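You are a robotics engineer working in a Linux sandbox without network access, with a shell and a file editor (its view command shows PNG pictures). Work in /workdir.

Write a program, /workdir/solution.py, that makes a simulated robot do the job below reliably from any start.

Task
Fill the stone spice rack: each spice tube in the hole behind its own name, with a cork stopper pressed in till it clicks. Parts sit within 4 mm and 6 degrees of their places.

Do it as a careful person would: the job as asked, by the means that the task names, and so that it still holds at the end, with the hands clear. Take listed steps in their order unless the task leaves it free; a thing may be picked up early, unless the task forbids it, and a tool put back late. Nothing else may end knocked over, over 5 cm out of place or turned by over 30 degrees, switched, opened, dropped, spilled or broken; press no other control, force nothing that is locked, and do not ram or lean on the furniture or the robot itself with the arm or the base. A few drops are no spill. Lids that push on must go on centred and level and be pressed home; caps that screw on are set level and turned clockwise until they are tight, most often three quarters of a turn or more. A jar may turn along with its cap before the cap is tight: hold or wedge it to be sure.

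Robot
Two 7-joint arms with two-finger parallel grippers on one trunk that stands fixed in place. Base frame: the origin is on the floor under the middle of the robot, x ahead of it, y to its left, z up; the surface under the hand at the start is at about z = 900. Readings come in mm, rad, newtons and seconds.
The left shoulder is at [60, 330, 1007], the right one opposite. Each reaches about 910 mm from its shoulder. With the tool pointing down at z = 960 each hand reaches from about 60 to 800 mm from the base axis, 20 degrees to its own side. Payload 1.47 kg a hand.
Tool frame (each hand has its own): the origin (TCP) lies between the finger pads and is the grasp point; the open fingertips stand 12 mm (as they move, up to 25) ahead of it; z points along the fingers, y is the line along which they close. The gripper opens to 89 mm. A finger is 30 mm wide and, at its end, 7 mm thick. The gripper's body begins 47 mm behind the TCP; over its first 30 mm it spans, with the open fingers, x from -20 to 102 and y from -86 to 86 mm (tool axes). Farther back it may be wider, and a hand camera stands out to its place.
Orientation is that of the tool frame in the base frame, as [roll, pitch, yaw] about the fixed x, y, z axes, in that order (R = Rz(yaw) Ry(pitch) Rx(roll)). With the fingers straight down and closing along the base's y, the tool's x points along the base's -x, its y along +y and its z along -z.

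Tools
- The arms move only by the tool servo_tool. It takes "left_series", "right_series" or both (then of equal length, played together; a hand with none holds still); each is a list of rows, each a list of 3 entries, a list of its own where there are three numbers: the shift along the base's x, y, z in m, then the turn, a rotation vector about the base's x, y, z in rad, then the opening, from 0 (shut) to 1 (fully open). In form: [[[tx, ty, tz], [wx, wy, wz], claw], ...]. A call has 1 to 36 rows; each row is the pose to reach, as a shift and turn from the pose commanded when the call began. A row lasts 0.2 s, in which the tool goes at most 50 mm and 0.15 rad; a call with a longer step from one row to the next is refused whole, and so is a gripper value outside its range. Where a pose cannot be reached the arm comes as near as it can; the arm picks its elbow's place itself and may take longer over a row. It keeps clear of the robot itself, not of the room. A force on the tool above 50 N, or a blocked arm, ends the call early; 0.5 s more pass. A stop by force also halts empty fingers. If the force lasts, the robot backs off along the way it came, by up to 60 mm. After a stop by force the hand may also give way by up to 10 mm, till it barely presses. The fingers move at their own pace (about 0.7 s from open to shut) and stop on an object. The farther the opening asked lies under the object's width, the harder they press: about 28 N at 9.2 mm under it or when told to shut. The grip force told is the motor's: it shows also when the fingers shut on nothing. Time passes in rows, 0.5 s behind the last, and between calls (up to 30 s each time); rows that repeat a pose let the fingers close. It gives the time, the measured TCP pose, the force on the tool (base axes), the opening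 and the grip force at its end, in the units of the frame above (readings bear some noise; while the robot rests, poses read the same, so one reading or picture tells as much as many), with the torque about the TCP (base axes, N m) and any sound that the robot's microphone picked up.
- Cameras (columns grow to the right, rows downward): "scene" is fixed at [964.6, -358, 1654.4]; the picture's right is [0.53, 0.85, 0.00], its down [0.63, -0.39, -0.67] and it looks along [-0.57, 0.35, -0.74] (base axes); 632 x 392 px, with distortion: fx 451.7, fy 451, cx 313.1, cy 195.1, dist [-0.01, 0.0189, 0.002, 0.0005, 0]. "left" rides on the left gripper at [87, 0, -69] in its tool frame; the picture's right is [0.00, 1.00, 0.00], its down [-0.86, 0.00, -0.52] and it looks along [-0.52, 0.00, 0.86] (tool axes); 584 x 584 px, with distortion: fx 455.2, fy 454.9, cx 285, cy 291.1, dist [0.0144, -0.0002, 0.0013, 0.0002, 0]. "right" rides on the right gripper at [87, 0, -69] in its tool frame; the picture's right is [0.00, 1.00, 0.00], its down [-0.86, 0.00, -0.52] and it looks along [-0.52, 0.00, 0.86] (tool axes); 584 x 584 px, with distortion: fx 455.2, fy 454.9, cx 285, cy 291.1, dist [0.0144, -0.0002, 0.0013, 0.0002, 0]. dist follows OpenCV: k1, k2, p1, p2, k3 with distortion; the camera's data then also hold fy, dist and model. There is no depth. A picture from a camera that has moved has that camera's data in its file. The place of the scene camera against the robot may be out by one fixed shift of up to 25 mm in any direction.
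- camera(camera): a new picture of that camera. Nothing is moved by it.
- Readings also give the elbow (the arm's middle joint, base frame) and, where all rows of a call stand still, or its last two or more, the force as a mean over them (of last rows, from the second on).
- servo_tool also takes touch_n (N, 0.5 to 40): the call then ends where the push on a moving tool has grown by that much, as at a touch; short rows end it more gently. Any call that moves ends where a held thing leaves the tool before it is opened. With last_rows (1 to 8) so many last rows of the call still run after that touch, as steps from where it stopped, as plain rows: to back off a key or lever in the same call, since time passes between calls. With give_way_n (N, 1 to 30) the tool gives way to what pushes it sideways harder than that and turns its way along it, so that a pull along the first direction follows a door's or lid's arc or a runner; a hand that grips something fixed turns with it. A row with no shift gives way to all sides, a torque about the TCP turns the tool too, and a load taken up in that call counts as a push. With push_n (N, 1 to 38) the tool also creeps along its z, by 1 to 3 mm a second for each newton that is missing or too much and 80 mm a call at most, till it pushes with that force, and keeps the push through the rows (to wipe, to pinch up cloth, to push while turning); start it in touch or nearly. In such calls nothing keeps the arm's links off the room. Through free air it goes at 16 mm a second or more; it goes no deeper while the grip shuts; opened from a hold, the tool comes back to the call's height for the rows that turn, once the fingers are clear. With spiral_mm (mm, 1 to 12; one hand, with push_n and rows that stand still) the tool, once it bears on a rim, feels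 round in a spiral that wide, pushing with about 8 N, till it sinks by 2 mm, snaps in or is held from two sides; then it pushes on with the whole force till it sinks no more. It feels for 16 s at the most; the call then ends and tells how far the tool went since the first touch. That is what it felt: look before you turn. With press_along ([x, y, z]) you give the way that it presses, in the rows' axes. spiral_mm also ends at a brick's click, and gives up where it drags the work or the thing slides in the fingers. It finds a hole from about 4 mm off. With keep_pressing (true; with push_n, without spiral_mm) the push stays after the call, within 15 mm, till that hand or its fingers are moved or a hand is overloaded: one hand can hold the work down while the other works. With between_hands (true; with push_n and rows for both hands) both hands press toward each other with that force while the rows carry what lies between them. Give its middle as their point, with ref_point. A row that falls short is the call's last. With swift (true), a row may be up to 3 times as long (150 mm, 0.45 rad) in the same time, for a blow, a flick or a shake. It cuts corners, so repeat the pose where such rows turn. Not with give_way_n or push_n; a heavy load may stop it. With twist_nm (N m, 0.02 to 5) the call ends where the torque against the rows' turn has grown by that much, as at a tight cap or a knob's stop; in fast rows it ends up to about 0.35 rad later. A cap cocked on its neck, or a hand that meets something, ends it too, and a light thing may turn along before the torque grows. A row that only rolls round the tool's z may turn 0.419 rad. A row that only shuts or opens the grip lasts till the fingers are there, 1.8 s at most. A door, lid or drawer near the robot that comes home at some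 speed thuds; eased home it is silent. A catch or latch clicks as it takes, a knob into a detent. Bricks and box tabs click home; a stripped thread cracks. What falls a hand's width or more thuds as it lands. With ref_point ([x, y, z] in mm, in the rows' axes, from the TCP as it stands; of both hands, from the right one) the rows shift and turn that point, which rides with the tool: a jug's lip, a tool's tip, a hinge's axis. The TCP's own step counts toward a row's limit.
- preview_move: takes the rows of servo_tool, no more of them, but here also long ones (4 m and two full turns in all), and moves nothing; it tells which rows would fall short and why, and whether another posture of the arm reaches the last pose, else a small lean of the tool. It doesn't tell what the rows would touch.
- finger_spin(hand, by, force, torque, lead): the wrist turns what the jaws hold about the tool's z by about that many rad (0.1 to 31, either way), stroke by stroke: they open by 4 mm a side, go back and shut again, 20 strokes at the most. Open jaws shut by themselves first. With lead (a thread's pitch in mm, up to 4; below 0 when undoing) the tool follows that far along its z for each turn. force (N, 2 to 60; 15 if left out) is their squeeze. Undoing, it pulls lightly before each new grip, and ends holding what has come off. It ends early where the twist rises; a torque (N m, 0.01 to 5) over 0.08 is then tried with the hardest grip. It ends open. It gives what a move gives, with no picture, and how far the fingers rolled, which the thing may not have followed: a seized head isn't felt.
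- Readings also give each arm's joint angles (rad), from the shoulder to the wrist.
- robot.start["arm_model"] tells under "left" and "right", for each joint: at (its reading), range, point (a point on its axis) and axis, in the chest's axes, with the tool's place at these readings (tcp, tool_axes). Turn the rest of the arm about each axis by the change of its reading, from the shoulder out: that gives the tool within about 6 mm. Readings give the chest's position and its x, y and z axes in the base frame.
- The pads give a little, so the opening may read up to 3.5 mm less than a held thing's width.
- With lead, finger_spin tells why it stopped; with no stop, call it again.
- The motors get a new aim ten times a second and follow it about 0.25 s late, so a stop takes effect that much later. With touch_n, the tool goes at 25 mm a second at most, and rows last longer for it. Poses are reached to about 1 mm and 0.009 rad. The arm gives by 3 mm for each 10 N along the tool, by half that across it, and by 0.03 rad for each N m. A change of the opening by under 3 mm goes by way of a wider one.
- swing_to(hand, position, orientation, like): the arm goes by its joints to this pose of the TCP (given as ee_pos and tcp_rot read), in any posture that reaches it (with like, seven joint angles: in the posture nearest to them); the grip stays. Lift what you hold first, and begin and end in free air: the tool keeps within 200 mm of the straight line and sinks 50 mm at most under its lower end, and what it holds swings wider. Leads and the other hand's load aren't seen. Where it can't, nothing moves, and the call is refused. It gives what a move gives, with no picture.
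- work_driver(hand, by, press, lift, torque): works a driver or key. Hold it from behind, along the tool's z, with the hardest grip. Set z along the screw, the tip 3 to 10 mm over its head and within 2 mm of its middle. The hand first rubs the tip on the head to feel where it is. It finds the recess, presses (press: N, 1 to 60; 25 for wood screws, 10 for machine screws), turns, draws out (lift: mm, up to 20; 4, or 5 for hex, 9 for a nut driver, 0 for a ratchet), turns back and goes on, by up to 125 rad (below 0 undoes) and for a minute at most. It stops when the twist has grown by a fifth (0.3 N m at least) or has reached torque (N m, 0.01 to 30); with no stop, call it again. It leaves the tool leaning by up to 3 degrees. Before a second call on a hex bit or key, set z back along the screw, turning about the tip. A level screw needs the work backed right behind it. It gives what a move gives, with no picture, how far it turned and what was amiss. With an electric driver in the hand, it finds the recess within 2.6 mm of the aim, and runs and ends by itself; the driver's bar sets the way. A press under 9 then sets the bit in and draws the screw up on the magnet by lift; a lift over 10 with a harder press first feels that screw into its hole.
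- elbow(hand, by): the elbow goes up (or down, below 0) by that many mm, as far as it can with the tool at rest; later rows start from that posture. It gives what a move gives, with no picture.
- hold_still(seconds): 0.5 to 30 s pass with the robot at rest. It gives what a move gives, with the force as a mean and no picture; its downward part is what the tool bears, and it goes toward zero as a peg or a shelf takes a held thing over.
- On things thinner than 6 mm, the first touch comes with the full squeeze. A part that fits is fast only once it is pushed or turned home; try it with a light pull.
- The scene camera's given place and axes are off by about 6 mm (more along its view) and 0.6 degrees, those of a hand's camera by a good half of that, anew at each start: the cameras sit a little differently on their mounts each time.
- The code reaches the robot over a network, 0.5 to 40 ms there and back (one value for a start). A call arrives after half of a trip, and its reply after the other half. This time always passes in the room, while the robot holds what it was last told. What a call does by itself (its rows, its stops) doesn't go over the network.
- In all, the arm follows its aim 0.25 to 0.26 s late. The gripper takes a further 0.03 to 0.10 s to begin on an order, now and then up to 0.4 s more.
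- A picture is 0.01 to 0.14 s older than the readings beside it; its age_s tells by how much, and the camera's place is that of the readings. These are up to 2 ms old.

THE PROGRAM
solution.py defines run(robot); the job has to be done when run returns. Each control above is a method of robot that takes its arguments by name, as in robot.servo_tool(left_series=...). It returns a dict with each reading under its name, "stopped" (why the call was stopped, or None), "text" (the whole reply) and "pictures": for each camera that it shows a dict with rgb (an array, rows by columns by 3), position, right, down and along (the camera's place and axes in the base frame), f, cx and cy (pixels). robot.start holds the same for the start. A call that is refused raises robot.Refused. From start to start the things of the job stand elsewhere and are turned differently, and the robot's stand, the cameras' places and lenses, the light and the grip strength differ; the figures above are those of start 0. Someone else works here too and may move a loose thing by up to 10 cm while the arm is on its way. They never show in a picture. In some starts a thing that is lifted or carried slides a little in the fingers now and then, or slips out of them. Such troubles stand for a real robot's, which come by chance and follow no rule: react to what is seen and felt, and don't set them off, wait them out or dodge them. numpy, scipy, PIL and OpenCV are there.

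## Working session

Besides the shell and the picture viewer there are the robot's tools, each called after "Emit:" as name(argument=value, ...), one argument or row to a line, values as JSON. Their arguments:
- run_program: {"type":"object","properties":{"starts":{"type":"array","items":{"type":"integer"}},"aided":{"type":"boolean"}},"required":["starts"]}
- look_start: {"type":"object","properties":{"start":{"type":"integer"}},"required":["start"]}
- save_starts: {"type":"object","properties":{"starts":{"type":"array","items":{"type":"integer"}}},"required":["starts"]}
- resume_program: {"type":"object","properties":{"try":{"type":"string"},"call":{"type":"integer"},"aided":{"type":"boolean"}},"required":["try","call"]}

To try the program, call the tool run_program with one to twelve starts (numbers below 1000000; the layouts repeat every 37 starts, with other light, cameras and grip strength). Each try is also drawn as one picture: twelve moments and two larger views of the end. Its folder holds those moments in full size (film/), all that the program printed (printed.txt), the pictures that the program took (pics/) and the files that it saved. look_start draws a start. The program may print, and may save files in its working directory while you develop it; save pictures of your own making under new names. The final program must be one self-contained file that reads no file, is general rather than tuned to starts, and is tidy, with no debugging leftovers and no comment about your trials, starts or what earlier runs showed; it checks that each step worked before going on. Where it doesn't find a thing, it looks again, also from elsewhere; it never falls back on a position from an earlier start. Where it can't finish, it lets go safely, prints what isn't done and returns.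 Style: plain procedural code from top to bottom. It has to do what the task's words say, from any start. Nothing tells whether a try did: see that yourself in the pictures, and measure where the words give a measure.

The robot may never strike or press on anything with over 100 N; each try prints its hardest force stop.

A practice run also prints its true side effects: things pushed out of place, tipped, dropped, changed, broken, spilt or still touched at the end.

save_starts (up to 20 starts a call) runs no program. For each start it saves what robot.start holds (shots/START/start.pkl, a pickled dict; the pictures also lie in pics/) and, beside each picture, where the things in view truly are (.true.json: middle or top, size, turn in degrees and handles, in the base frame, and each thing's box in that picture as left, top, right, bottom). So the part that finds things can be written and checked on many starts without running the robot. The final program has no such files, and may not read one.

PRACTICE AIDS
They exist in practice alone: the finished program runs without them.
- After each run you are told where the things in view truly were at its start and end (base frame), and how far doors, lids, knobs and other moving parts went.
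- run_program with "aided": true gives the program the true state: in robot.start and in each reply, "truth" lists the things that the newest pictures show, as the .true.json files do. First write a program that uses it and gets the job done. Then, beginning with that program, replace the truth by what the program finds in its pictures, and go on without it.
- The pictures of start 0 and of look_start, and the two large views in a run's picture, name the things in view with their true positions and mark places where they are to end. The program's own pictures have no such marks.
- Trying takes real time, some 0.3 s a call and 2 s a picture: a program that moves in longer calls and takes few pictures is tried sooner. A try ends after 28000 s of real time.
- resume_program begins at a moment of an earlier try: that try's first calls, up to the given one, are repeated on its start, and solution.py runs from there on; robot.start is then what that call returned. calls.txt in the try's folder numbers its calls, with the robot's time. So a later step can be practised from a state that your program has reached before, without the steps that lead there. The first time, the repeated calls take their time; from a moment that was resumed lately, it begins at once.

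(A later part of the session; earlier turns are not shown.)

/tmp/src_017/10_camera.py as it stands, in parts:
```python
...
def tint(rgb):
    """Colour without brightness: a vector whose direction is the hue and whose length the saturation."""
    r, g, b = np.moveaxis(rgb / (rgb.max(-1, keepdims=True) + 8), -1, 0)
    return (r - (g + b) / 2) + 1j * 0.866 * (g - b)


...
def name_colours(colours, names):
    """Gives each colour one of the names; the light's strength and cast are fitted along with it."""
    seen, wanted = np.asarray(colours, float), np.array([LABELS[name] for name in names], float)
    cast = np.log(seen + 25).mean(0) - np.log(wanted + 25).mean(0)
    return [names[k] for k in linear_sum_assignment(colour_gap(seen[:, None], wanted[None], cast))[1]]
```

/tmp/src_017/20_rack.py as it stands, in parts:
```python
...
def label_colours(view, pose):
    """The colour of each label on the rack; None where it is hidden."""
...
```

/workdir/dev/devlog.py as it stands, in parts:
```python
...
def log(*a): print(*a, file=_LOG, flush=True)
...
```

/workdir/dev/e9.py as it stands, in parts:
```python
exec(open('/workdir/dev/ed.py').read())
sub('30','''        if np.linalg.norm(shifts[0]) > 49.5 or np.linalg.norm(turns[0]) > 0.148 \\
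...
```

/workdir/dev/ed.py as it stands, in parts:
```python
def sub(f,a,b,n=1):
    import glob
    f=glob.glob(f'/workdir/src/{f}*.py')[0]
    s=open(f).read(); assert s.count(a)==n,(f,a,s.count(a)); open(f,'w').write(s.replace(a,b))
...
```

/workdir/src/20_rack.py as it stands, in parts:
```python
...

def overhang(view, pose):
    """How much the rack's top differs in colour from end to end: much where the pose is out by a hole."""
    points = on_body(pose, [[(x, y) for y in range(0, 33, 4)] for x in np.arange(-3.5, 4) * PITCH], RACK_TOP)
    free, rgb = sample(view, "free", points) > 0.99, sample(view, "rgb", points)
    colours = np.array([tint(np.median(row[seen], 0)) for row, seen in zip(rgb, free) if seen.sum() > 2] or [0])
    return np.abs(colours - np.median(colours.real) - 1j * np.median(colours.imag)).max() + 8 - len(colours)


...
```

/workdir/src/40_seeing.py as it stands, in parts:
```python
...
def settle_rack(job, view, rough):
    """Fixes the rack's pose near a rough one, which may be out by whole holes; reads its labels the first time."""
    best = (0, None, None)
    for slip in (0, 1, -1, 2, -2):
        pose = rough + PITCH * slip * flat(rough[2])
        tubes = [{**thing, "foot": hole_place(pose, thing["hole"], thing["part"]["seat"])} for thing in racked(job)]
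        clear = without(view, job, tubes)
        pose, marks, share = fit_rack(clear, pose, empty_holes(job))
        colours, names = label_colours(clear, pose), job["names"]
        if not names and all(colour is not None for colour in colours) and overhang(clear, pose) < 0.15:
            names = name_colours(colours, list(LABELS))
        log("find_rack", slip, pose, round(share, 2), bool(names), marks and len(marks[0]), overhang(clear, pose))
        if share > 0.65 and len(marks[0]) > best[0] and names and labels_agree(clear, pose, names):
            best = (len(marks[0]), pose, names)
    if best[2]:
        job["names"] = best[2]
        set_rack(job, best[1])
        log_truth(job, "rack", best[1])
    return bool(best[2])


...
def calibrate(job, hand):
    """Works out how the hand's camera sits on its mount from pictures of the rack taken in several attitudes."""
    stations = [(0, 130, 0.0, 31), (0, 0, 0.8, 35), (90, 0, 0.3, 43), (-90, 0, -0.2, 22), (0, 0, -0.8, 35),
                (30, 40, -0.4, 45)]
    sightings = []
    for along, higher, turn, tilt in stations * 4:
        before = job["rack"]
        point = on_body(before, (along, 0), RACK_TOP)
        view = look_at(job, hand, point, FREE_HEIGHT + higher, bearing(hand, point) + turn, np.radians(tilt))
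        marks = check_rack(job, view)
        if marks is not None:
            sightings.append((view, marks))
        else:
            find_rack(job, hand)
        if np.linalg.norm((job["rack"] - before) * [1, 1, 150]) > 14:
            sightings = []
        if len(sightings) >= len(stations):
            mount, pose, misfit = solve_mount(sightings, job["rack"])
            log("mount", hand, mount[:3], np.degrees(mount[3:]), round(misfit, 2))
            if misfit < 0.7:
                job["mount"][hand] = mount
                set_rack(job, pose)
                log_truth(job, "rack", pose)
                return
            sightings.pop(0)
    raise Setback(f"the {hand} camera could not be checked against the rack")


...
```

```bash
cd /workdir && cat src/10_camera.py src/70_job.py
```

```text
# ---------------------------------------------------------------- pictures


def flat(angle):
    return np.array([np.cos(angle), np.sin(angle), 0.0])


def at_height(point, z):
    return np.array([point[0], point[1], z], float)


def wrap(angle):
    return (angle + np.pi) % (2 * np.pi) - np.pi


def make_view(picture, mount=np.zeros(6), gap=None):
    """A picture with its camera; mount is the camera's shift and turn from its given place."""
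    u, _, vt = np.linalg.svd(np.stack([picture["right"], picture["down"], picture["along"]], 1).astype(float))
    rgb = np.asarray(picture["rgb"], np.float32)
    view = {"given": (np.array(picture["position"], float), u @ vt),
            "K": np.array([[picture["f"], 0, picture["cx"]], [0, picture.get("fy", picture["f"]), picture["cy"]],
                           [0, 0, 1.0]]),
            "dist": np.array(picture.get("dist", np.zeros(5)), float),
            "rgb": rgb, "log": np.log(cv2.GaussianBlur(rgb, (0, 0), 0.7) + 14),
            "free": np.ones(rgb.shape[:2], np.float32)}
    view["free"][[0, 1, -2, -1]] = view["free"][:, [0, 1, -2, -1]] = 0
    view = remount(view, mount)
    if gap is not None:
        mask_fingers(view, gap)
    return view


def remount(view, mount):
    place, axes = view["given"]
    return {**view, "mount": mount, "at": place + axes @ mount[:3],
            "axes": axes @ Rotation.from_rotvec(mount[3:]).as_matrix()}


def project(view, points):
    q = (np.asarray(points, float) - view["at"]) @ view["axes"]
    depth = np.maximum(q[..., 2], 1e-3)
    x, y = np.clip(q[..., 0] / depth, -1.6, 1.6), np.clip(q[..., 1] / depth, -1.6, 1.6)
    k1, k2, p1, p2, k3 = view["dist"]
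    r2 = np.minimum(x * x + y * y, 1.5)
    gain = 1 + r2 * (k1 + r2 * (k2 + r2 * k3))
    u = x * gain + 2 * p1 * x * y + p2 * (r2 + 2 * x * x)
    v = y * gain + p1 * (r2 + 2 * y * y) + 2 * p2 * x * y
    return np.stack([u, v], -1) * np.diag(view["K"])[:2] + view["K"][:2, 2]


def onto_plane(view, pixels, z):
    """Where the rays of these pixels meet the level plane at height z."""
    plain = cv2.undistortPoints(np.asarray(pixels, float).reshape(-1, 1, 2), view["K"], view["dist"]).reshape(-1, 2)
    rays = np.c_[plain, np.ones(len(plain))] @ view["axes"].T
    return view["at"] + rays * ((z - view["at"][2]) / rays[:, 2])[:, None]


def read_pixels(image, pixels):
    listed = np.zeros((-(-pixels[..., 0].size // 1024) * 1024, 2), np.float32)
    listed[:pixels[..., 0].size] = pixels.reshape(-1, 2)
    values = cv2.remap(image, listed.reshape(-1, 1024, 2), None, cv2.INTER_LINEAR)
    return values.reshape((-1,) + image.shape[2:])[:pixels[..., 0].size].reshape(pixels.shape[:-1] + image.shape[2:])


def sample(view, layer, points):
    return read_pixels(view[layer], project(view, points))


def level_grid(middle, span, step, z):
    ticks = np.arange(-span, span + step / 2, step)
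    x, y = np.meshgrid(middle[0] + ticks, middle[1] + ticks, indexing="ij")
    return np.stack([x, y, np.full_like(x, z)], -1)


def blank_out(view, corners, margin=3):
    """Marks the outline of these points as hidden."""
    hull = cv2.convexHull(np.round(project(view, corners)).astype(np.int32))
    cv2.fillConvexPoly(view["free"], hull, 0)
    cv2.polylines(view["free"], [hull], True, 0, 2 * margin)


def mask_fingers(view, gap):
    place, axes = view["given"]
    tool = axes @ CAMERA_AXES.T
    tcp = place - tool @ CAMERA_AT
    for low, high in finger_boxes(gap):
        for side in (1, -1):
            corners = np.array(list(itertools.product(*zip(low, high)))) * [1, side, 1]
            blank_out(view, tcp + corners @ tool.T, 3 if view["mount"].any() else 24)


def find_edges(view, points, normals, reach, sign=0):
    """Shift along each normal to the strongest edge (sign: +1 grows brighter, 0 any change), and its strength."""
    steps = np.linspace(-reach - 0.5, reach + 0.5, int(8 * reach) + 5)
    pixels = project(view, points[:, None] + steps[:, None] * normals[:, None])
    slope = gaussian_filter1d(read_pixels(view["log"], pixels), 1.0, axis=1, order=1, mode="nearest")
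    slope /= np.linalg.norm(pixels[:, -1] - pixels[:, 0], axis=1)[:, None, None] / (len(steps) - 1) + 1e-6
    slope = sign * slope.mean(2) if sign else np.sqrt((slope ** 2).mean(2))
    best = 1 + np.argmax(slope[:, 1:-1] * (1 - 0.4 * (steps[1:-1] / reach) ** 2), 1)
    before, peak, after = (slope[np.arange(len(points)), best + k] for k in (-1, 0, 1))
    fine = np.clip(0.5 * (before - after) / np.minimum(before - 2 * peak + after, -1e-6), -1, 1)
    shift = steps[best] + fine * (steps[1] - steps[0])
    seen = read_pixels(view["free"], pixels).min(1) > 0.99
    return shift, np.where(seen, np.maximum(peak, 1e-3), 0)


def shifted_sum(layer, offsets, step):
    """For each cell, the sum of the layer at these offsets (mm) from it."""
    cells = np.round(np.asarray(offsets)[:, :2] / step).astype(int)
    pad = np.abs(cells).max() + 1
    wide = cv2.copyMakeBorder(layer, pad, pad, pad, pad, cv2.BORDER_CONSTANT, value=0)
    total = np.zeros_like(layer)
    for i, j in cells + pad:
        total += wide[i:i + layer.shape[0], j:j + layer.shape[1]]
    return total


def tint(rgb):
    """Colour without brightness: a vector whose direction is the hue and whose length the saturation."""
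    r, g, b = np.moveaxis(rgb / (rgb.max(-1, keepdims=True) + 8), -1, 0)
    return (r - (g + b) / 2) + 1j * 0.866 * (g - b)


def like_label(rgb, name):
    """0 to 1: how well colours fit the label of this spice."""
    seen, wanted = tint(rgb), tint(np.array(LABELS[name], float))
    hue = np.exp(-(np.angle(seen * np.conj(wanted)) / 0.35) ** 2)
    return (hue * np.clip((np.abs(seen) - 0.12) / 0.15, 0, 1)).astype(np.float32)


def colour_gap(seen, wanted, cast=0.0):
    """How much two colours differ; their brightness counts for less than their hue."""
    miss = np.log(np.asarray(seen, float) + 25) - np.log(np.asarray(wanted, float) + 25) - cast
    shade = miss.mean(-1, keepdims=True)
    return ((miss - shade) ** 2).sum(-1) + 0.5 * shade[..., 0] ** 2


def name_colours(colours, names):
    """Gives each colour one of the names; the light's strength and cast are fitted along with it."""
    seen, wanted = np.asarray(colours, float), np.array([LABELS[name] for name in names], float)
    cast = np.log(seen + 25).mean(0) - np.log(wanted + 25).mean(0)
    return [names[k] for k in linear_sum_assignment(colour_gap(seen[:, None], wanted[None], cast))[1]]
# ---------------------------------------------------------------- the job


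def take_stock(job):
    """Empties the hands, finds the rack and the parts, and stands up any that have fallen."""
    hand = job["working"] or "left"
    find_rack(job, other_hand(hand) if job["held"][hand] else hand)
    for hand in ("right", "left"):
        if not job["mount"][hand].any():
            calibrate(job, hand)
        if job["held"][hand]:
            set_down(job, hand, free_spots(job))
    if empty_holes(job):
        find_tubes(job)
    if not job["lost"]:
        find_corks(job)
    for thing in missing(job):
        recover(job, thing)
    job["lost"] = None


def next_plan(job):
    """The plan for the next part and the hole it is meant for: the tubes come first, then the corks."""
    thing = in_the_way(job)
    if thing:
        return plan_aside(job, thing), None
    for part in (TUBE, CORK):
        holes = [hole for hole in range(7) if fitting(job, part, hole)]
        if holes:
            hole = next_hole(job, part, holes)
            return plan_step(job, fitting(job, part, hole), hole), hole
    raise Setback("a part is missing")


def do_next(job):
    (tilt, heading, thing, hand, spot), hole = next_plan(job)
    take(job, hand, thing, tilt, heading)
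    if spot is None:
        seat(job, hand, hole)
    else:
        set_down(job, hand, [spot] + free_spots(job))


def note_setback(job, trouble):
    """Reports a setback; the way in which the hand last came at something is avoided from now on."""
    print("Setback:", trouble)
    log("SETBACK", trouble)
    job["balked"] += [job["trying"]] if job["trying"] else []
    job["trying"] = None


def withdraw(job, hand):
    """Puts down what the hand still holds and takes it clear of everything."""
    for _ in range(3):
        try:
            if job["held"][hand]:
                set_down(job, hand, free_spots(job))
            park(job, hand)
            return
        except (Setback, job["robot"].Refused) as trouble:
            note_setback(job, trouble)


def left_to_do(job):
    if not job["names"]:
        return ["the rack was not found"]
    return [f"the {name} tube is not " + ("corked" if in_hole(job, TUBE, hole) else "in the rack")
            for hole, name in enumerate(job["names"]) if not in_hole(job, CORK, hole)]


def run(robot):
    job = {"robot": robot, "now": dict(robot.start), "working": None, "clicked": False,
           "gap": dict.fromkeys(SHOULDERS, FULL_GAP), "held": dict.fromkeys(SHOULDERS),
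           "mount": dict.fromkeys(SHOULDERS, np.zeros(6)), "rack": None, "names": None, "things": [], "lost": None,
           "lying": {}, "sockets": [], "pots": [], "plants": [], "extent": np.zeros((0, 2)), "trying": None,
           "balked": []}
    note_plants(job, make_view(robot.start["pictures"]["scene"]))
    for hand in ("right", "left"):
        unfold(job, hand)
    sure, most, setbacks = False, 0, 0
    for _ in range(MOST_STEPS):
        if not left_to_do(job) or setbacks >= MOST_SETBACKS:
            break
        try:
            if not sure:
                take_stock(job)
            sure = True
            do_next(job)
            job["trying"] = None
        except (Setback, robot.Refused) as trouble:
            note_setback(job, trouble)
            sure, setbacks = False, setbacks + 1
        if len(racked(job)) > most:
            most, setbacks = len(racked(job)), 0
    for hand in SHOULDERS:
        withdraw(job, hand)
    print("Not done: " + "; ".join(left_to_do(job)) if left_to_do(job) else "The rack is filled and corked.")
```

```bash
cd /workdir && cat src/60_handling.py
```

```text
# ---------------------------------------------------------------- handling the parts


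def refit(view, thing, slack):
    """The foot of a thing that the view shows within this distance of its known place, or None."""
    radius, _, top, _ = thing["part"]["band"]
    grid = level_grid(thing["foot"], slack + radius + 6, 0.8, thing["foot"][2] + top)
    score = ring_map([view], grid, radius) * (np.linalg.norm((grid - thing["foot"])[..., :2], axis=-1) < slack)
    starts = [thing["foot"]] + [place - top * UP for place in peaks(score, grid, 0.2, 3, 2)]
    foot, share = max((fit_standing([view], thing["part"]["band"], start) for start in starts), key=lambda fit: fit[1])
    log("refit", thing.get("name"), foot - thing["foot"], round(share, 2))
    clear = share > (0.45 if thing["part"] is TUBE else 0.55)
    return foot if clear and np.linalg.norm(foot - thing["foot"]) < slack else None


def is_that_tube(job, view, tube):
    """Whether the label and the spice in view may be those of this tube."""
    names = [other["name"] for other in standing(job, TUBE)]
    costs = name_costs(view, tube["foot"], [other["foot"] for other in standing(job, TUBE) if other is not tube], names)
    log("is_that_tube", costs[names.index(tube["name"])] - costs.min())
    return costs[names.index(tube["name"])] < costs.min() + 9


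def close_on(job, hand, thing, place, axes):
    """Goes down to this pose and shuts the fingers on the part."""
    part = thing["part"]
    reach(job, hand, way_up(hand, place, axes, hand_pose(job, hand)[0][2])[-2::-1], axes, step=5, touch_n=4)
    set_gap(job, hand, 0)
    if abs(finger_gap(job, hand) - 2 * part["radius"] + 1) > 3:
        set_gap(job, hand, part["open"])
        lose(job, thing, "the fingers did not close on the part")


def take(job, hand, thing, tilt, heading):
    """Grips a standing part from above and lifts it."""
    part, axes = thing["part"], tool_axes(heading, tilt)
    grip = axes @ foot_in_tool(part, tilt)
    job["gap"][hand], job["trying"] = part["open"], (thing["foot"], heading)
    travel(job, hand, thing["foot"] - grip, axes)
    for above in (55,) if part is TUBE else (150, 55):
        reach(job, hand, way_up(hand, thing["foot"] - grip + above * UP, axes, hand_pose(job, hand)[0][2])[::-1],
              axes, touch_n=4)
        view = look(job, hand)
        if above > 100:
            note_corks(job, view, thing["foot"], 130)
        foot = refit(view, thing, 6 if part is TUBE else 12)
        if foot is None or (part is TUBE and not is_that_tube(job, view, thing)):
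            lose(job, thing, "a part is no longer where it was")
        thing["foot"] = foot
        log_truth(job, thing.get("name", "cork"), foot)
    close_on(job, hand, thing, foot - grip, axes)
    note_hold(job, hand, thing, look(job, hand))
    rise(job, hand)


def foot_to(job, hand, foot, heading):
    """The TCP's place and axes that have the held part upright with its foot here."""
    axes = tool_axes(heading, held_tilt(job, hand))
    return foot - axes @ job["held"][hand]["foot"], axes


def come_down(job, hand, foot, heading):
    place, axes = foot_to(job, hand, foot, heading)
    path = way_up(hand, place, axes, safe_height(job, hand))[::-1]
    travel(job, hand, path[0], axes)
    reach(job, hand, path, axes, touch_n=4)


def hover_over_hole(job, hand, hole):
    """Brings the held part just over its hole, looking at the rack and at the part on the way; gives the heading."""
    part = job["held"][hand]["part"]
    for _ in range(5):
        seat, tilt = hole_place(job["rack"], hole, part["seat"]), held_tilt(job, hand)
        heading = putting_heading(job, hand, seat, obstacles(job, in_hole(job, TUBE, hole)))
        if heading is None:
            raise Setback("the hand can't get to the hole with this grip")
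        job["trying"] = (seat, heading)
        aim = on_body(job["rack"], 0.7 * HOLES[hole] - (0, 15), RACK_TOP) - 25 * flat(heading)
        view = look_at(job, hand, aim, safe_height(job, hand), heading)
        see_held(job, hand, view)
        if check_rack(job, view) is None:
            find_rack(job, hand)
        if np.linalg.norm(hole_place(job["rack"], hole, seat[2]) - seat) > 5 or abs(held_tilt(job, hand) - tilt) > 0.06:
            continue
        come_down(job, hand, hole_place(job["rack"], hole, mouth_height(part) + 18), heading)
        view = look(job, hand)
        see_held(job, hand, view)
        if check_rack(job, view, trust=3.0) is not None or not shows_rack(job, view):
            log_truth(job, "rack", job["rack"])
            return heading
    raise Setback("the rack could not be made out from close by")


def mouth_height(part):
    """The height of the opening that a part goes into."""
    return RACK_TOP if part is TUBE else HOLE_FLOOR + TUBE["height"]


def foot_height(job, hand):
    return held_pose(job, hand)[0][2]


def lower(job, hand, z, force):
    """Lowers the held part straight down until its foot is at this height or it meets this force; tells if it did."""
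    way = z - foot_height(job, hand)
    shifts = np.linspace(0, way, min(int(abs(way) / 2.5), 35) + 2)[1:, None] * UP
    reply = play(job, hand, shifts, 0 * shifts, touch_n=force)
    check_hold(job, hand)
    log("lower", round(foot_height(job, hand), 1))
    return bool(reply["stopped"])


def feel_for_opening(job, hand):
    stay(job, hand, push_n=8, spiral_mm=5, press_along=[0, 0, -1])
    check_hold(job, hand)
    log("spiral", round(foot_height(job, hand), 1))


def insert(job, hand, hole, heading):
    """Puts the held part into its opening, feeling for it if need be. Tells whether it went home."""
    part = job["held"][hand]["part"]
    mouth = mouth_height(part)
    reach(job, hand, *foot_to(job, hand, hole_place(job["rack"], hole, mouth + 6) + DEV_MISS(), heading), settle=2, touch_n=4)
    job["clicked"] = False
    lower(job, hand, part["seat"] - 6, 3)
    if foot_height(job, hand) > mouth - 8 and not job["clicked"]:
        feel_for_opening(job, hand)
    for force in part["pushes"]:
        high = foot_height(job, hand) - part["seat"]
        if high < mouth - 8 - part["seat"] and (high > 2.5 if part is TUBE else force == 7 or not job["clicked"]):
            lower(job, hand, part["seat"] - min(force, 14), force)
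    high = foot_height(job, hand) - part["seat"]
    return -9 < high < 8 if part is TUBE else job["clicked"]


def let_go(job, hand, foot, hole):
    held = job["held"][hand]
    set_gap(job, hand, held["part"]["loose"])
    job["held"][hand] = None
    held["thing"].update(foot=foot, hole=hole)
    rise(job, hand)


def is_seated(job, hand, thing):
    """Whether a look from beside the row shows the part upright in its place."""
    aside = 75 * flat(job["rack"][2] + np.pi / 2)
    aside *= np.sign(aside @ (SHOULDERS[hand] - thing["foot"]) + 1e-9)
    for side in (1, -1, 1):
        view = look_at(job, hand, thing["foot"] + side * aside, FREE_HEIGHT, attitude(hand_pose(job, hand)[1])[0])
        moved = check_rack(job, view) is None
        foot, share = fit_standing([view], thing["part"]["band"], thing["foot"])
        log("is_seated", foot - thing["foot"], round(share, 2))
        if share > 0.6 and np.linalg.norm(foot - thing["foot"]) < 3:
            return True
        if moved:
            find_rack(job, hand)
    return False


def seat(job, hand, hole):
    """Seats the held tube in this hole, or presses the held cork into the tube there."""
    thing = job["held"][hand]["thing"]
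    for _ in range(3):
        if insert(job, hand, hole, hover_over_hole(job, hand, hole)):
            let_go(job, hand, hole_place(job["rack"], hole, thing["part"]["seat"]), hole)
            if not is_seated(job, hand, thing):
                lose(job, thing, "a part does not sit where it was put")
            return
        job["balked"].append(job["trying"])
        rise(job, hand)
    set_down(job, hand, free_spots(job))
    if thing["part"] is CORK and not is_seated(job, hand, in_hole(job, TUBE, hole)):
        lose(job, in_hole(job, TUBE, hole), "a tube is not in its hole")
    lose(job, thing, "a part would not go in")


def set_down(job, hand, spots):
    """Puts the held part on the table at the first of the spots that the hand can get to."""
    for spot in spots:
        heading = putting_heading(job, hand, spot, obstacles(job))
        if heading is None:
            continue
        job["trying"] = (spot, heading)
        come_down(job, hand, spot + 45 * UP, heading)
        if "skin" in job["held"][hand]:
            see_held(job, hand, look(job, hand))
        reach(job, hand, *foot_to(job, hand, spot + 14 * UP, heading), step=5, touch_n=4)
        if lower(job, hand, TABLE - 25, 3) and foot_height(job, hand) < TABLE + 8:
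            let_go(job, hand, at_height(held_pose(job, hand)[0], TABLE), None)
            return
        rise(job, hand)
    raise Setback("there is no place to put the part down")


def turn_up(job, thing, foot, axis, plan):
    """Takes a fallen part, turns it toward upright and puts it down. Tells whether it was turned all the way."""
    part, (hand, heading, tilt, turn) = thing["part"], plan
    along = part["grip"] if turn else part["height"] / 2
    middle, axes = foot + along * axis, tool_axes(heading, tilt)
    grip, lean, up = low_grip(middle[2] - TABLE, tilt), np.arccos(axis[2]) - abs(turn), UP @ tool_axes(0, tilt + turn)
    thing["foot"], job["gap"][hand], job["trying"] = middle, part["open"] + 10, (middle, heading)
    travel(job, hand, middle - axes @ grip, axes)
    close_on(job, hand, thing, middle - axes @ grip, axes)
    depths = [(along - end) * np.cos(lean) + radius * np.sin(lean)
              for radius, *ends, _ in pieces(thing) for end in ends]
    fingertips = ((grip - hand_points(2 * part["radius"])) @ up).max() + 1
    job["held"][hand] = {"thing": thing, "part": part, "foot": grip - max(*depths, fingertips) * up, "axis": up}
    spots = free_spots(job)
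    if not turn:
        spots.sort(key=lambda spot: turning_cost(job, hand, at_height(spot, middle[2]), axis @ axes))
    set_down(job, hand, spots)
    return lean < 0.1


def recover(job, thing):
    """Searches for a part that is missing and stands it up if it has fallen; a tube may have dropped into its hole."""
    part, name = thing["part"], thing.get("name")
    if part is TUBE:
        hole = job["names"].index(name)
        thing.update(foot=hole_place(job["rack"], hole, HOLE_FLOOR), hole=hole)
        if is_seated(job, hand_for(thing["foot"]), thing):
            job["things"].append(thing)
            return
    last_place = job["lost"]["foot"] if job["lost"] else at_height(job["rack"], TABLE)
    thing.update(foot=job["lying"].pop(name, [last_place])[0], hole=None)
    for _ in range(5):
        pose = find_fallen(job, thing, thing["foot"])
        if pose is None:
            return
        foot, axis = pose
        if axis[2] > 0.9:
            job["things"].append({**thing, "foot": foot})
            return
        plans = turning_plans(job, part, foot, axis) or shifting_plans(job, part, foot, axis)
        if not plans:
            job["lying"][name] = [foot + along * axis for along in np.arange(7, part["height"], 13)]
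            return
        if turn_up(job, thing, foot, axis, cheapest(plans)) and part is TUBE:
            job["things"].append(thing)
            find_tubes(job)
            return
```

```bash
cd /workdir && cat > /tmp/lab1.py <<'E'
import pickle, numpy as np
np.set_printoptions(precision=0, suppress=True, linewidth=200)
D=pickle.load(open('/tmp/labels.pkl','rb'))
print(len(D))
for k in ['017_start239']+list(D)[:3]:
    print(k, D[k].shape)
    for v in D[k][:14]:
        print(' '.join(str(c.round().astype(int)) if not np.isnan(c).any() else '---' for c in v))
E
python /tmp/lab1.py
```

```text
50
017_start239 (14, 7, 3)
[204 119  56] [246  89  75] [195 113 208] [129 203 126] [249 172 134] [128 172 245] [253 239 161]
[140  94  49] [190  63  52] [122  81 160] [ 77 146  93] [203 130  93] [ 75 124 195] [209 194 122]
[164 107  50] [222  78  69] [146  94 195] [ 84 164 103] [227 130  74] [ 67 121 195] [230 206  98]
--- [232  71  59] [153  91 208] [ 84 178 107] [235 144  99] [ 61 120 198] [233 207  87]
[137  92  48] [192  61  51] [128  85 169] [ 85 160 103] --- --- ---
--- [185  44  27] [118  69 158] [ 81 161 100] [222 144 111] [ 85 142 225] [225 211 141]
[154  98  39] [206  56  40] [124  71 166] [ 69 147  85] [220 138  98] [ 76 134 216] [224 210 137]
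[170  96  41] [237  66  50] [164  95 176] [107 173 106] [250 149 107] [102 144 208] [253 213 129]
[148  79  22] [200  39  19] [124  58 133] [ 82 141  80] [250 133  84] [ 90 132 195] [248 201 117]
--- --- --- [ 73 148  74] [254 142  75] [ 95 145 216] [254 231 133]
[166  97  45] [245  76  62] [171 103 185] [112 175 110] [254 146 106] [100 142 208] ---
[167  95  39] [241  67  52] [167  97 181] [111 177 110] [254 149 108] [101 144 213] [254 212 128]
[170  97  43] [249  69  54] [170  97 186] [111 179 110] [253 152 107] [101 145 213] [254 218 128]
[185 117  76] [240  90  79] [166 102 177] --- --- --- ---
017_start239 (14, 7, 3)
[204 119  56] [246  89  75] [195 113 208] [129 203 126] [249 172 134] [128 172 245] [253 239 161]
[140  94  49] [190  63  52] [122  81 160] [ 77 146  93] [203 130  93] [ 75 124 195] [209 194 122]
[164 107  50] [222  78  69] [146  94 195] [ 84 164 103] [227 130  74] [ 67 121 195] [230 206  98]
--- [232  71  59] [153  91 208] [ 84 178 107] [235 144  99] [ 61 120 198] [233 207  87]
[137  92  48] [192  61  51] [128  85 169] [ 85 160 103] --- --- ---
--- [185  44  27] [118  69 158] [ 81 161 100] [222 144 111] [ 85 142 225] [225 211 141]
[154  98  39] [206  56  40] [124  71 166] [ 69 147  85] [220 138  98] [ 76 134 216] [224 210 137]
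[170  96  41] [237  66  50] [164  95 176] [107 173 106] [250 149 107] [102 144 208] [253 213 129]
[148  79  22] [200  39  19] [124  58 133] [ 82 141  80] [250 133  84] [ 90 132 195] [248 201 117]
--- --- --- [ 73 148  74] [254 142  75] [ 95 145 216] [254 231 133]
[166  97  45] [245  76  62] [171 103 185] [112 175 110] [254 146 106] [100 142 208] ---
[167  95  39] [241  67  52] [167  97 181] [111 177 110] [254 149 108] [101 144 213] [254 212 128]
[170  97  43] [249  69  54] [170  97 186] [111 179 110] [253 152 107] [101 145 213] [254 218 128]
[185 117  76] [240  90  79] [166 102 177] --- --- --- ---
017_start226 (13, 7, 3)
[162 106  78] [217  77  76] [144  89 175] [ 87 152 101] [235 128  79] [ 64 114 187] [242 197  83]
[152  94  64] [212  63  60] [131  73 155] [ 74 135  84] [232 115  55] [ 52  99 168] [238 186  64]
--- [195  53  50] [115  61 139] [ 55 114  65] [220 100  28] [ 42  91 158] [230 179  57]
--- --- [111  55 134] [ 57 116  69] [218  98  25] [ 39  86 148] [235 182  51]
[150  89  56] [208  56  53] [130  68 156] [ 70 138  83] [238 118  61] --- ---
--- [231  76  74] [149  86 176] [ 85 150  96] [247 125  69] [ 60 112 188] [246 194  76]
[167 103  70] [231  70  67] [147  82 174] [ 81 150  93] [251 126  65] [ 61 115 192] [254 202  83]
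[170 111  81] [230  82  81] [153  95 186] [ 92 162 108] [248 135  83] [ 67 120 197] [253 207  83]
[163 107  78] [218  74  74] [134  80 165] [ 72 138  87] [237 120  60] [ 54 108 186] [241 194  70]
--- --- --- [106 178 123] [253 147  92] [ 74 130 214] [255 224  90]
[165 106  73] [224  68  66] [138  78 172] [ 73 147  89] [250 126  60] --- ---
[174 112  81] [234  84  83] [154  97 189] [ 93 163 109] [254 137  82] [ 66 122 206] [255 214  81]
[177 117  87] [239  89  88] [161 102 196] [100 170 115] [252 141  89] [ 74 128 211] [254 218  91]
017_start222 (13, 7, 3)
[197 115  58] [247  80  68] [180 104 207] [117 192 122] [250 167 125] [116 161 242] [254 241 152]
[172  90  32] [240  50  33] [147  69 150] [ 85 145  80] [249 130  67] [ 83 119 179] [254 207  87]
[176  91  30] [250  53  36] [155  72 162] [ 93 158  89] [254 141  81] [ 97 139 208] [255 234 122]
[185  95  29] [253  55  37] [163  72 172] [ 87 161  86] [253 136  78] [ 76 123 191] [255 210  84]
[157  81  31] [229  51  37] [139  69 144] [ 82 135  77] [254 123  64] [ 78 115 176] ---
[185  96  33] [251  56  39] [148  69 155] [ 73 134  70] [246 112  46] [ 64 101 156] [236 175  63]
[188  98  33] [252  58  40] [163  76 170] [ 84 152  81] [252 121  54] [ 63 104 163] [254 189  56]
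[205 120  59] [244  84  70] [193 112 219] [125 203 131] [249 178 133] [124 171 247] [254 254 165]
[186 105  41] [252  64  50] [157  79 180] [ 84 156  90] [254 137  75] [ 90 135 210] [255 222 122]
[212 119  46] [248  73  56] [188  95 221] [105 196 115] [253 167 113] [102 157 247] [254 249 141]
[208 121  57] [252  87  73] [198 118 230] [130 213 138] --- --- ---
[199 112  47] [253  75  62] [180 102 209] [116 190 124] [253 167 124] [116 163 248] [254 248 154]
[214 123  56] [248  82  68] [193 108 223] [123 205 131] [252 178 133] [126 175 251] [254 254 164]
```

```bash
cd /workdir && cat > /tmp/lab2.py <<'E'
import pickle, numpy as np, itertools
from scipy.optimize import linear_sum_assignment
np.set_printoptions(precision=2, suppress=True, linewidth=200)
D=pickle.load(open('/tmp/labels.pkl','rb'))
LABELS = {"cinnamon": (150, 90, 35), "cloves": (220, 40, 35), "star anise": (125, 60, 160),
          "cardamom": (55, 140, 75), "orange peel": (245, 125, 45), "allspice": (50, 110, 190),
          "ginger": (245, 205, 70)}
W=np.array(list(LABELS.values()),float)
def margin(costs):
    n=len(costs); true=np.trace(costs)
    best=np.inf
    for r in range(n):
        c=costs.copy(); c[r,r]+=1e3
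        best=min(best,c[linear_sum_assignment(c)].sum())
    return best-true
def colour_gap(seen, wanted, cast=0.0):
    miss = np.log(np.asarray(seen, float) + 25) - np.log(np.asarray(wanted, float) + 25) - cast
    shade = miss.mean(-1, keepdims=True)
    return ((miss - shade) ** 2).sum(-1) + 0.5 * shade[..., 0] ** 2
def old(seen):
    cast=np.log(seen+25).mean(0)-np.log(W+25).mean(0)
    return colour_gap(seen[:,None],W[None],cast)
def deglare(c,g=2.2):
    lin=(np.asarray(c,float)/255)**g
    return 255*(lin-lin.min(-1,keepdims=True))**(1/g)
def new(seen,g=2.2,off=25,ws=0.5):
    s,w=deglare(seen,g),deglare(W,g)
    cast=np.log(s+off).mean()-np.log(w+off).mean()
    miss=np.log(s[:,None]+off)-np.log(w[None]+off)-cast
    return (miss**2).sum(-1)
def hs(seen,g=2.2,wh=0.25,wc=0.2):
    # hue and chroma in linear light
    def f(c):
        r,gg,b=np.moveaxis((np.asarray(c,float)/255)**g,-1,0)
        return (r-(gg+b)/2)+1j*0.866*(gg-b)
    s,w=f(seen),f(W)
    ratio=np.log(s[:,None]/w[None])
    gain=np.log(np.abs(s)).mean()-np.log(np.abs(w)).mean()
    return (ratio.imag/wh)**2+((ratio.real-gain)/wc)**2
def bright(seen,wh=0.25,wc=0.15):
    def f(c):
        r,gg,b=np.moveaxis(np.asarray(c,float),-1,0)
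        return (r-(gg+b)/2)+1j*0.866*(gg-b)
    s,w=f(seen),f(W)
    hue=np.angle(s[:,None]/w[None])
    sh=np.log(seen.max(1))[:,None]-np.log(W.max(1))[None]
    sh-=np.log(seen.max(1)).mean()-np.log(W.max(1)).mean()
    return (hue/wh)**2+(sh/wc)**2
full=[(k,i,v) for k in D for i,v in enumerate(D[k]) if not np.isnan(v).any()]
print(len(full))
for name,fn in [('old',old),('new',new),('hs',hs),('hs.4',lambda s:hs(s,wc=0.4)),('hs g1',lambda s:hs(s,g=1.0,wc=0.2)),('bright',bright)]:
    m=np.array([margin(fn(v)) for _,_,v in full]); t=np.array([np.trace(fn(v)) for _,_,v in full])
    print(name, 'fails',(m<0).sum(), 'min',np.sort(m)[:8], 'median',np.median(m).round(2), 'true cost',np.percentile(t,[50,95,100]))
    print('   worst', [full[j][:2] for j in np.argsort(m)[:4]])
E
python /tmp/lab2.py
```

```text
410
old fails 15 min [-9.95 -9.69 -9.16 -8.69 -8.3  -7.74 -7.03 -7.02] median 0.11 true cost [ 0.27  0.73 10.16]
   worst [('011_start15', 5), ('011_start15', 6), ('011_start15', 3), ('011_start15', 1)]
new fails 9 min [-41.67 -41.33 -40.98 -40.5  -39.73 -38.76 -38.1  -37.62] median 0.37 true cost [ 0.18  2.16 42.18]
   worst [('011_start15', 0), ('011_start15', 12), ('011_start15', 7), ('011_start15', 10)]
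hs fails 41 min [-627.27 -620.85 -603.52 -602.35 -589.25 -587.43 -587.   -578.49] median 1.49 true cost [  3.65  21.44 651.99]
   worst [('011_start15', 5), ('011_start15', 6), ('011_start15', 1), ('011_start15', 3)]
hs.4 fails 9 min [-505.53 -502.57 -500.28 -499.65 -498.1  -496.17 -495.9  -494.98] median 1.14 true cost [  1.4    7.3  514.29]
   worst [('011_start15', 5), ('011_start15', 6), ('011_start15', 7), ('011_start15', 1)]
hs g1 fails 21 min [-528.54 -525.77 -524.23 -522.39 -521.25 -518.52 -518.15 -516.83] median 3.62 true cost [  2.86  11.5  536.06]
   worst [('011_start15', 5), ('011_start15', 6), ('011_start15', 1), ('011_start15', 7)]
bright fails 9 min [-524.41 -521.05 -514.65 -513.59 -506.5  -505.   -503.17 -502.99] median 4.26 true cost [  2.07   7.46 535.45]
   worst [('011_start15', 5), ('011_start15', 6), ('011_start15', 3), ('011_start15', 1)]
```

```bash
cd /workdir && cat >> /tmp/lab2.py <<'E'
for v in D['011_start15']:
    print(' '.join(str(c.round().astype(int)) if not np.isnan(c).any() else '---' for c in v))
full=[f for f in full if f[0]!='011_start15']
for name,fn in [('old',old),('new',new),('hs',hs),('hs.4',lambda s:hs(s,wc=0.4)),('hs g1',lambda s:hs(s,g=1.0,wc=0.2)),('bright',bright)]:
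    m=np.array([margin(fn(v)) for _,_,v in full]); t=np.array([np.trace(fn(v)) for _,_,v in full])
    print(name, 'fails',(m<0).sum(), 'min',np.sort(m)[:8], 'median',np.median(m).round(2), 'true cost',np.percentile(t,[50,95,100]))
    print('   worst', [full[j][:2] for j in np.argsort(m)[:4]])
E
python /tmp/lab2.py | tail -28; ls runs | grep -E "start(15|52|89|126|163|200|237)$"; ls shots | head -50
```

```text
bright fails 9 min [-524.41 -521.05 -514.65 -513.59 -506.5  -505.   -503.17 -502.99] median 4.26 true cost [  2.07   7.46 535.45]
   worst [('011_start15', 5), ('011_start15', 6), ('011_start15', 3), ('011_start15', 1)]
[255 179 123] [204 120  56] [250  86  74] [177  97 203] [102 184 108] [250 155 109] [ 87 143 221]
[252 157  85] [168  94  35] [234  50  33] [136  66 158] [ 72 143  78] [249 122  52] [ 62 109 175]
[218 132  67] [146  80  25] [209  43  27] [127  60 146] [ 75 143  79] [248 124  60] [ 66 116 184]
[223 137  77] [149  81  25] [209  42  26] [123  57 143] [ 59 126  65] [218 104  38] [ 45  90 148]
[229 139  84] [178 100  34] [240  47  29] [135  61 155] [ 68 141  74] [255 123  44] ---
[254 165  90] [175  98  37] [238  54  38] [132  63 153] [ 58 123  63] [215  98  20] [ 33  78 130]
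[243 149  81] [161  89  31] [221  48  32] [128  61 148] [ 58 123  63] [212  97  24] [ 34  76 128]
[254 159  85] [176 103  49] [247  67  54] [159  89 180] [ 95 166 102] [250 143  82] [ 80 130 203]
[253 157  83] [170  96  37] [228  49  32] [129  58 147] [ 59 129  65] [241 114  28] ---
--- [166  92  31] [235  52  35] [147  72 172] [ 79 155  87] [252 127  61] [ 55 106 169]
[241 150  80] [165  95  44] [233  60  48] [146  79 171] [ 83 156  92] [254 131  67] [ 69 121 193]
[253 157  85] [176 102  46] [250  67  54] [162  91 187] [ 99 171 105] [254 142  82] ---
[255 163  87] [180 102  42] [251  62  47] [160  88 185] [ 97 173 104] [253 148  90] [ 90 139 213]
--- --- --- [150  79 173] [ 88 161  95] [251 140  82] [ 86 132 203]
old fails 6 min [-0.04 -0.03 -0.02 -0.02 -0.02 -0.01  0.    0.  ] median 0.11 true cost [0.27 0.65 0.96]
   worst [('017_start222', 12), ('017_start222', 9), ('017_start239', 0), ('017_start222', 7)]
new fails 0 min [0.05 0.06 0.1  0.1  0.1  0.11 0.11 0.14] median 0.38 true cost [0.18 1.96 2.73]
   worst [('011_start8', 0), ('012_start1', 0), ('017_start198', 0), ('017_start222', 12)]
hs fails 32 min [-0.67 -0.65 -0.62 -0.62 -0.53 -0.51 -0.5  -0.49] median 1.51 true cost [ 3.62 16.21 31.48]
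   worst [('016_start216', 11), ('015_start103', 0), ('017_start239', 0), ('017_start222', 11)]
hs.4 fails 0 min [0.58 0.62 0.66 0.67 0.68 0.69 0.69 0.69] median 1.15 true cost [ 1.34  5.32 15.82]
   worst [('017_start222', 5), ('015_start103', 3), ('017_start220', 2), ('012_start1', 1)]
hs g1 fails 12 min [-7.7  -6.23 -6.09 -4.47 -3.77 -2.93 -2.32 -1.85] median 3.64 true cost [ 2.83  9.4  20.01]
   worst [('017_start222', 12), ('017_start239', 0), ('017_start222', 7), ('017_start222', 9)]
bright fails 0 min [2.59 2.71 2.73 2.77 2.78 2.83 2.83 2.84] median 4.28 true cost [ 1.98  6.57 12.76]
   worst [('012_start1', 1), ('012_start1', 0), ('012_start1', 12), ('015_start103', 3)]
011_start15
0
1
10
11
12
13
14
15
16
17
18
19
2
20
21
22
23
24
25
26
27
28
29
3
30
31
32
33
34
35
36
4
5
6
7
8
9
```

```bash
cd /workdir && cat >> /tmp/lab2.py <<'E'
print('----')
import warnings; warnings.simplefilter('ignore')
ms=[];rat=[]
for k in D:
    if k=='011_start15': continue
    for sl in (slice(1,7),slice(7,13)):
        v=np.nanmedian(D[k][sl],0)
        if np.isnan(v).any(): print(k,'nan'); continue
        ms.append(margin(bright(v))); rat.append(v[4,0]/v[0,0])
print(np.sort(ms)[:8],np.median(ms),np.sort(rat)[:8])
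r=np.array([v[4,0]/v[0,0] for _,_,v in full]); print(np.sort(r)[:10])
# hue spread
def f(c):
    r,gg,b=np.moveaxis(np.asarray(c,float),-1,0)
    return (r-(gg+b)/2)+1j*0.866*(gg-b)
H=np.array([np.angle(f(v)/f(W)) for _,_,v in full]); print(np.angle(f(W))); print(H.min(0),H.max(0))
E
python /tmp/lab2.py | sed -n '/----/,$p' | tail -8
```

```text
----
[2.53 2.68 2.83 2.97 3.1  3.1  3.19 3.33] 4.5079597312256805 [1.21 1.22 1.22 1.24 1.34 1.35 1.35 1.35]
[1.1  1.13 1.16 1.16 1.17 1.18 1.19 1.19 1.19 1.19]
[ 0.5   0.02 -1.4   2.32  0.41 -2.54  0.83]
[-0.18 -0.03 -0.23 -0.44 -0.17 -0.05 -0.19] [0.05 0.08 0.51 0.12 0.05 0.1  0.22]
```

```bash
cd /workdir && cat > /tmp/e1.py <<'E'
exec(open('dev/ed.py').read())
s=open('src/10_camera.py').read()
i=s.index('def colour_gap')
s=s[:i]+'''def colour_gap(seen, wanted):
    """How much two colours differ; their brightness counts for less than their hue."""
    miss = np.log(np.add(seen, 25.0) / np.add(wanted, 25.0))
    return ((miss - miss.mean()) ** 2).sum() + 0.5 * miss.mean() ** 2
'''
open('src/10_camera.py','w').write(s)
sub('20','''def overhang(view, pose):''','''def read_labels(views, pose):
    """The names along the rack, by each label's hue and brightness, which glare hardly alters; None if one is hidden."""
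    readings = [[colour for colour in colours if colour is not None]
                for colours in zip(*(label_colours(view, pose) for view in views))]
    if not all(readings):
        return None
    seen, wanted = np.array([np.median(colours, 0) for colours in readings]), np.array(list(LABELS.values()), float)
    hue = np.angle(tint(seen)[:, None] * np.conj(tint(wanted)))
    shade = np.log((seen.max(1)[:, None] + 1) / wanted.max(1))
    return [list(LABELS)[k] for k in linear_sum_assignment((hue / 0.25) ** 2 + (shade / 0.15) ** 2)[1]]


def overhang(view, pose):''')
sub('40','''        colours, names = label_colours(clear, pose), job["names"]
        if not names and all(colour is not None for colour in colours) and overhang(clear, pose) < 0.15:
            names = name_colours(colours, list(LABELS))
''','''        names = job["names"] or (overhang(clear, pose) < 0.15 and read_labels([clear], pose))
''')
sub('40','''                job["mount"][hand] = mount
''','''                job["mount"][hand] = mount
                job["names"] = read_labels([view for view, _ in sightings], pose) or job["names"]
                log("names", job["names"])
''')
sub('40','''    """Works out how the hand's camera sits on its mount from pictures of the rack taken in several attitudes."""''','''    """Pictures the rack in several attitudes, to learn how the camera sits on its mount and to reread the labels."""''')
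E
python /tmp/e1.py; grep -n "name_colours\|colour_gap" src/*.py; cat dev/ev.sh dev/sh.sh; awk 'length>120{print FILENAME": "FNR}' src/*.py
```

```text
src/10_camera.py:131:def colour_gap(seen, wanted):
src/40_seeing.py:89:    misfit = [np.mean([min(colour_gap(colours[k], LABELS[names[k + shift]]), 1.0) if 0 <= k + shift < 7 else 0.5
#!/bin/bash
# events of a run
grep -n "^SETBACK\|^DROPPED\|^FALLEN\|^plan\|^in_the_way\|stopped in\|force on" runs/$1/log.txt | sed -e 's/np.float64(\([^)]*\))/\1/g; s/array(\([^)]*\))/\1/g; s/ F \[.*\] g.*\] \[/ [/; s/; the commanded pose.*//; s/  */ /g' | cut -c1-${2:-170}
#!/bin/bash
# show lines a..b of a run's log, compactly
sed -n "$2,$3p" runs/$1/log.txt | grep -v "^find_rack\|^spot_\|^ \[\|^fit_resting\|^TRUTH rack\|^TRUTH .* tube" | sed -e "s/'hardest press[^']*', //g; s/'stops so far: [0-9]*',\? \?//; s/np.float64(\([^)]*\))/\1/g; s/; the commanded pose.*//; s/the force on the tool changed by as much as was asked/TOUCH/; s/{'touch_n': \([0-9]*\)}/T\1/; s/ servo//; s/ t[0-9.]* / /; s/ cpu.*//; s/  */ /g; s/\[ /[/g" | cut -c1-${4:-190}
src/20_rack.py: 110
src/40_seeing.py: 421
src/50_planning.py: 167
src/60_handling.py: 123
```

```bash
cd /workdir && grep -l leant runs/017*/log.txt; grep -n SETBACK runs/017*/log.txt | cut -c1-200; cat src/30_motion.py
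```

```text
runs/017_start198/log.txt:635:SETBACK a part slipped out of the fingers
runs/017_start198/log.txt:758:SETBACK the left hand was held up on its way
runs/017_start205/log.txt:530:SETBACK a part is no longer where it was
runs/017_start214/log.txt:749:SETBACK a part slipped out of the fingers
runs/017_start219/log.txt:234:SETBACK the hand can't get to the hole with this grip
runs/017_start220/log.txt:355:SETBACK the left hand was held up on its way
runs/017_start222/log.txt:657:SETBACK the fingers did not close on the part
runs/017_start239/log.txt:821:SETBACK a part is no longer where it was
# ---------------------------------------------------------------- moving


def tool_axes(heading, tilt):
    x = np.cos(tilt) * flat(heading) + np.sin(tilt) * UP
    z = np.sin(tilt) * flat(heading) - np.cos(tilt) * UP
    return np.stack([x, np.cross(z, x), z], 1)


def attitude(axes):
    """Heading and tilt of these tool axes."""
    return np.arctan2(axes[0, 1], -axes[1, 1]), np.arctan2(axes[2, 0], -axes[2, 2])


def other_hand(hand):
    return "left" if hand == "right" else "right"


def hand_for(place, usual="right"):
    """The hand on the side of this place; near the middle, the usual one."""
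    return usual if abs(place[1]) < 130 else "left" if place[1] > 0 else "right"


def bearing(hand, place):
    return np.arctan2(place[1] - SHOULDERS[hand][1], place[0] - SHOULDERS[hand][0])


def stretch(hand, place, pointing):
    """How far the arm has to span for a TCP at this place with the fingers pointing this way."""
    to_wrist = place - WRIST_BEHIND * pointing - SHOULDERS[hand]
    along = (to_wrist * pointing).sum(-1)
    return np.hypot(along, np.sqrt(np.maximum((to_wrist ** 2).sum(-1) - along ** 2, 0)) - WRIST_ASIDE)


def within_reach(hand, place, axes):
    """The place, drawn toward the shoulder as far as the arm's span requires."""
    for _ in range(200):
        if stretch(hand, place, axes[:, 2]) <= ARM_SPAN:
            break
        place = place - 3 * flat(bearing(hand, place - WRIST_BEHIND * axes[:, 2]))
    return place


def order(job, control, **arguments):
    reply = getattr(job["robot"], control)(**arguments)
    job["now"].update(reply)
    log_reply(job, control, arguments, reply)
    return reply


def hand_pose(job, hand):
    return (np.array(job["now"][hand + "_ee_pos"], float),
            Rotation.from_euler("xyz", job["now"][hand + "_tcp_rot"]).as_matrix())


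def finger_gap(job, hand):
    return job["now"][hand + "_finger_gap"]


def play(job, hand, shifts, turns, **options):
    rows = [[(shift / 1000).tolist(), turn.tolist(), job["gap"][hand] / FULL_GAP] for shift, turn in zip(shifts, turns)]
    reply = order(job, "servo_tool", **{hand + "_series": rows}, **options)
    job["clicked"] |= "snap" in reply["text"] or "click" in reply["text"]
    return reply


def stay(job, hand, rows=1, **options):
    return play(job, hand, np.zeros((rows, 3)), np.zeros((rows, 3)), **options)


def set_gap(job, hand, gap):
    job["gap"][hand] = gap
    stay(job, hand)


def move(job, hand, path, axes=None, step=45.0, settle=1, **options):
    """Takes the TCP along the path while it turns to the axes (if given). Tells whether it got through unstopped.

    A long way is gone in stages, so that the elbow can be brought in before it swings out far.
    """
    place, now = hand_pose(job, hand)
    corners = np.vstack([place, path])
    distances = np.r_[0, np.cumsum(np.linalg.norm(np.diff(corners, axis=0), axis=1) + 1e-6)]
    first, last = np.array(attitude(now)), np.array(attitude(now if axes is None else axes))
    count = int(max(distances[-1] / step, np.linalg.norm(last - first) / 0.125)) + 1
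    stride = (distances[-1] + 150 * np.linalg.norm(last - first)) / count
    done = 0
    while done < count:
        if done:
            raise_elbow(job, hand)
        room = max(ELBOW_ASIDE - abs(job["now"][hand + "_elbow"][1]), 60)
        upto = min(done + int(np.clip(round(room / stride), 1, 24)), count)
        shares = np.minimum(np.arange(done + 1, upto + 1 + settle * (upto == count)) / count, 1)
        place, now = hand_pose(job, hand)
        shifts = np.stack([np.interp(shares * distances[-1], distances, line) for line in corners.T], 1) - place
        turns = np.array([Rotation.from_matrix(tool_axes(*(first + share * (last - first))) @ now.T).as_rotvec()
                          for share in shares]) * (axes is not None)
        lead_in = int(max(np.linalg.norm(shifts[0]) / 48, np.linalg.norm(turns[0]) / 0.14)) + 2
        shifts, turns = (np.vstack([np.linspace(0, rows[0], lead_in)[1:-1], rows]) for rows in (shifts, turns))
        if play(job, hand, shifts, turns, **options)["stopped"]:
            return False
        done = upto
    return True


def is_at(job, hand, place, axes, slack):
    now_place, now_axes = hand_pose(job, hand)
    return (np.linalg.norm(now_place - place) < slack
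            and Rotation.from_matrix(now_axes @ axes.T).magnitude() < 0.01 * slack)


def check_hold(job, hand):
    """Raises a setback if the hand has lost what it held."""
    held = job["held"][hand]
    if held and finger_gap(job, hand) < 2 * held["part"]["radius"] - 6:
        held["thing"]["foot"] = hand_pose(job, hand)[0]
        job["held"][hand] = None
        lose(job, held["thing"], "a part slipped out of the fingers")


def reach(job, hand, path, axes, slack=3.0, **options):
    """Moves through free air and makes sure that the hand gets there with its load."""
    path = np.atleast_2d(path)
    for _ in range(3):
        move(job, hand, path, axes, **options)
        check_hold(job, hand)
        if is_at(job, hand, path[-1], axes, slack):
            return
        if np.linalg.norm(job["now"][hand + "_ft_force"]) > 4 or "blocked" in str(job["now"]["stopped"]):
            break
        path = path[min(np.argmin(np.linalg.norm(path - hand_pose(job, hand)[0], axis=1)) + 1, len(path) - 1):]
    raise Setback(f"the {hand} hand was held up on its way")


def way_up(hand, place, axes, height):
    """The path from a place straight up to a height; it bends toward the shoulder where the arm's reach ends."""
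    return np.array([within_reach(hand, at_height(place, z), axes)
                     for z in np.linspace(place[2], max(height, place[2]), 9)])


def safe_height(job, hand):
    held = job["held"][hand]
    return CARRY_HEIGHT if held and held["part"] is TUBE else FREE_HEIGHT


def rise(job, hand):
    place, axes = hand_pose(job, hand)
    if place[2] < safe_height(job, hand) - 3:
        move(job, hand, way_up(hand, place, axes, safe_height(job, hand))[1:], step=25, settle=0)
        check_hold(job, hand)


def travel(job, hand, place, axes):
    """Goes to a pose above everything that stands on the table, with the other hand out of the way."""
    if job["working"] == other_hand(hand):
        park(job, other_hand(hand))
    if abs(job["now"][hand + "_joint angles"][0]) > 2 and not job["held"][hand]:
        park(job, hand)
        unfold(job, hand)
    job["working"] = hand
    rise(job, hand)
    reach(job, hand, within_reach(hand, at_height(place, max(place[2], safe_height(job, hand))), axes), axes, 5.0)
    raise_elbow(job, hand)


def raise_elbow(job, hand):
    """Brings the elbow back over the line from shoulder to wrist when it has swung aside, above all outward."""
    (place, axes), elbow = hand_pose(job, hand), job["now"][hand + "_elbow"]
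    aside = (elbow - SHOULDERS[hand]) @ flat(bearing(hand, place - WRIST_BEHIND * axes[:, 2]) + np.pi / 2)
    outward = aside * np.sign(elbow[1]) > 45 and abs(elbow[1]) > ELBOW_ASIDE - 50
    if (outward or abs(aside) > 110) and place[2] > FREE_HEIGHT - 60:
        order(job, "elbow", hand=hand, by=150)


def park(job, hand):
    job["working"] = None
    rise(job, hand)
    move(job, hand, PARKING[hand], tool_axes(0, held_tilt(job, hand)), settle=0)


def unfold(job, hand):
    """Swings the arm to its parking place, elbow up and camera on top."""
    try:
        order(job, "swing_to", hand=hand, position=PARKING[hand].tolist(), like=[0, -0.7, 0, 2.1, 0, 1.4, 0],
              orientation=Rotation.from_matrix(tool_axes(0, LOOK_TILT)).as_euler("xyz").tolist())
    except job["robot"].Refused:
        park(job, hand)
    raise_elbow(job, hand)
```

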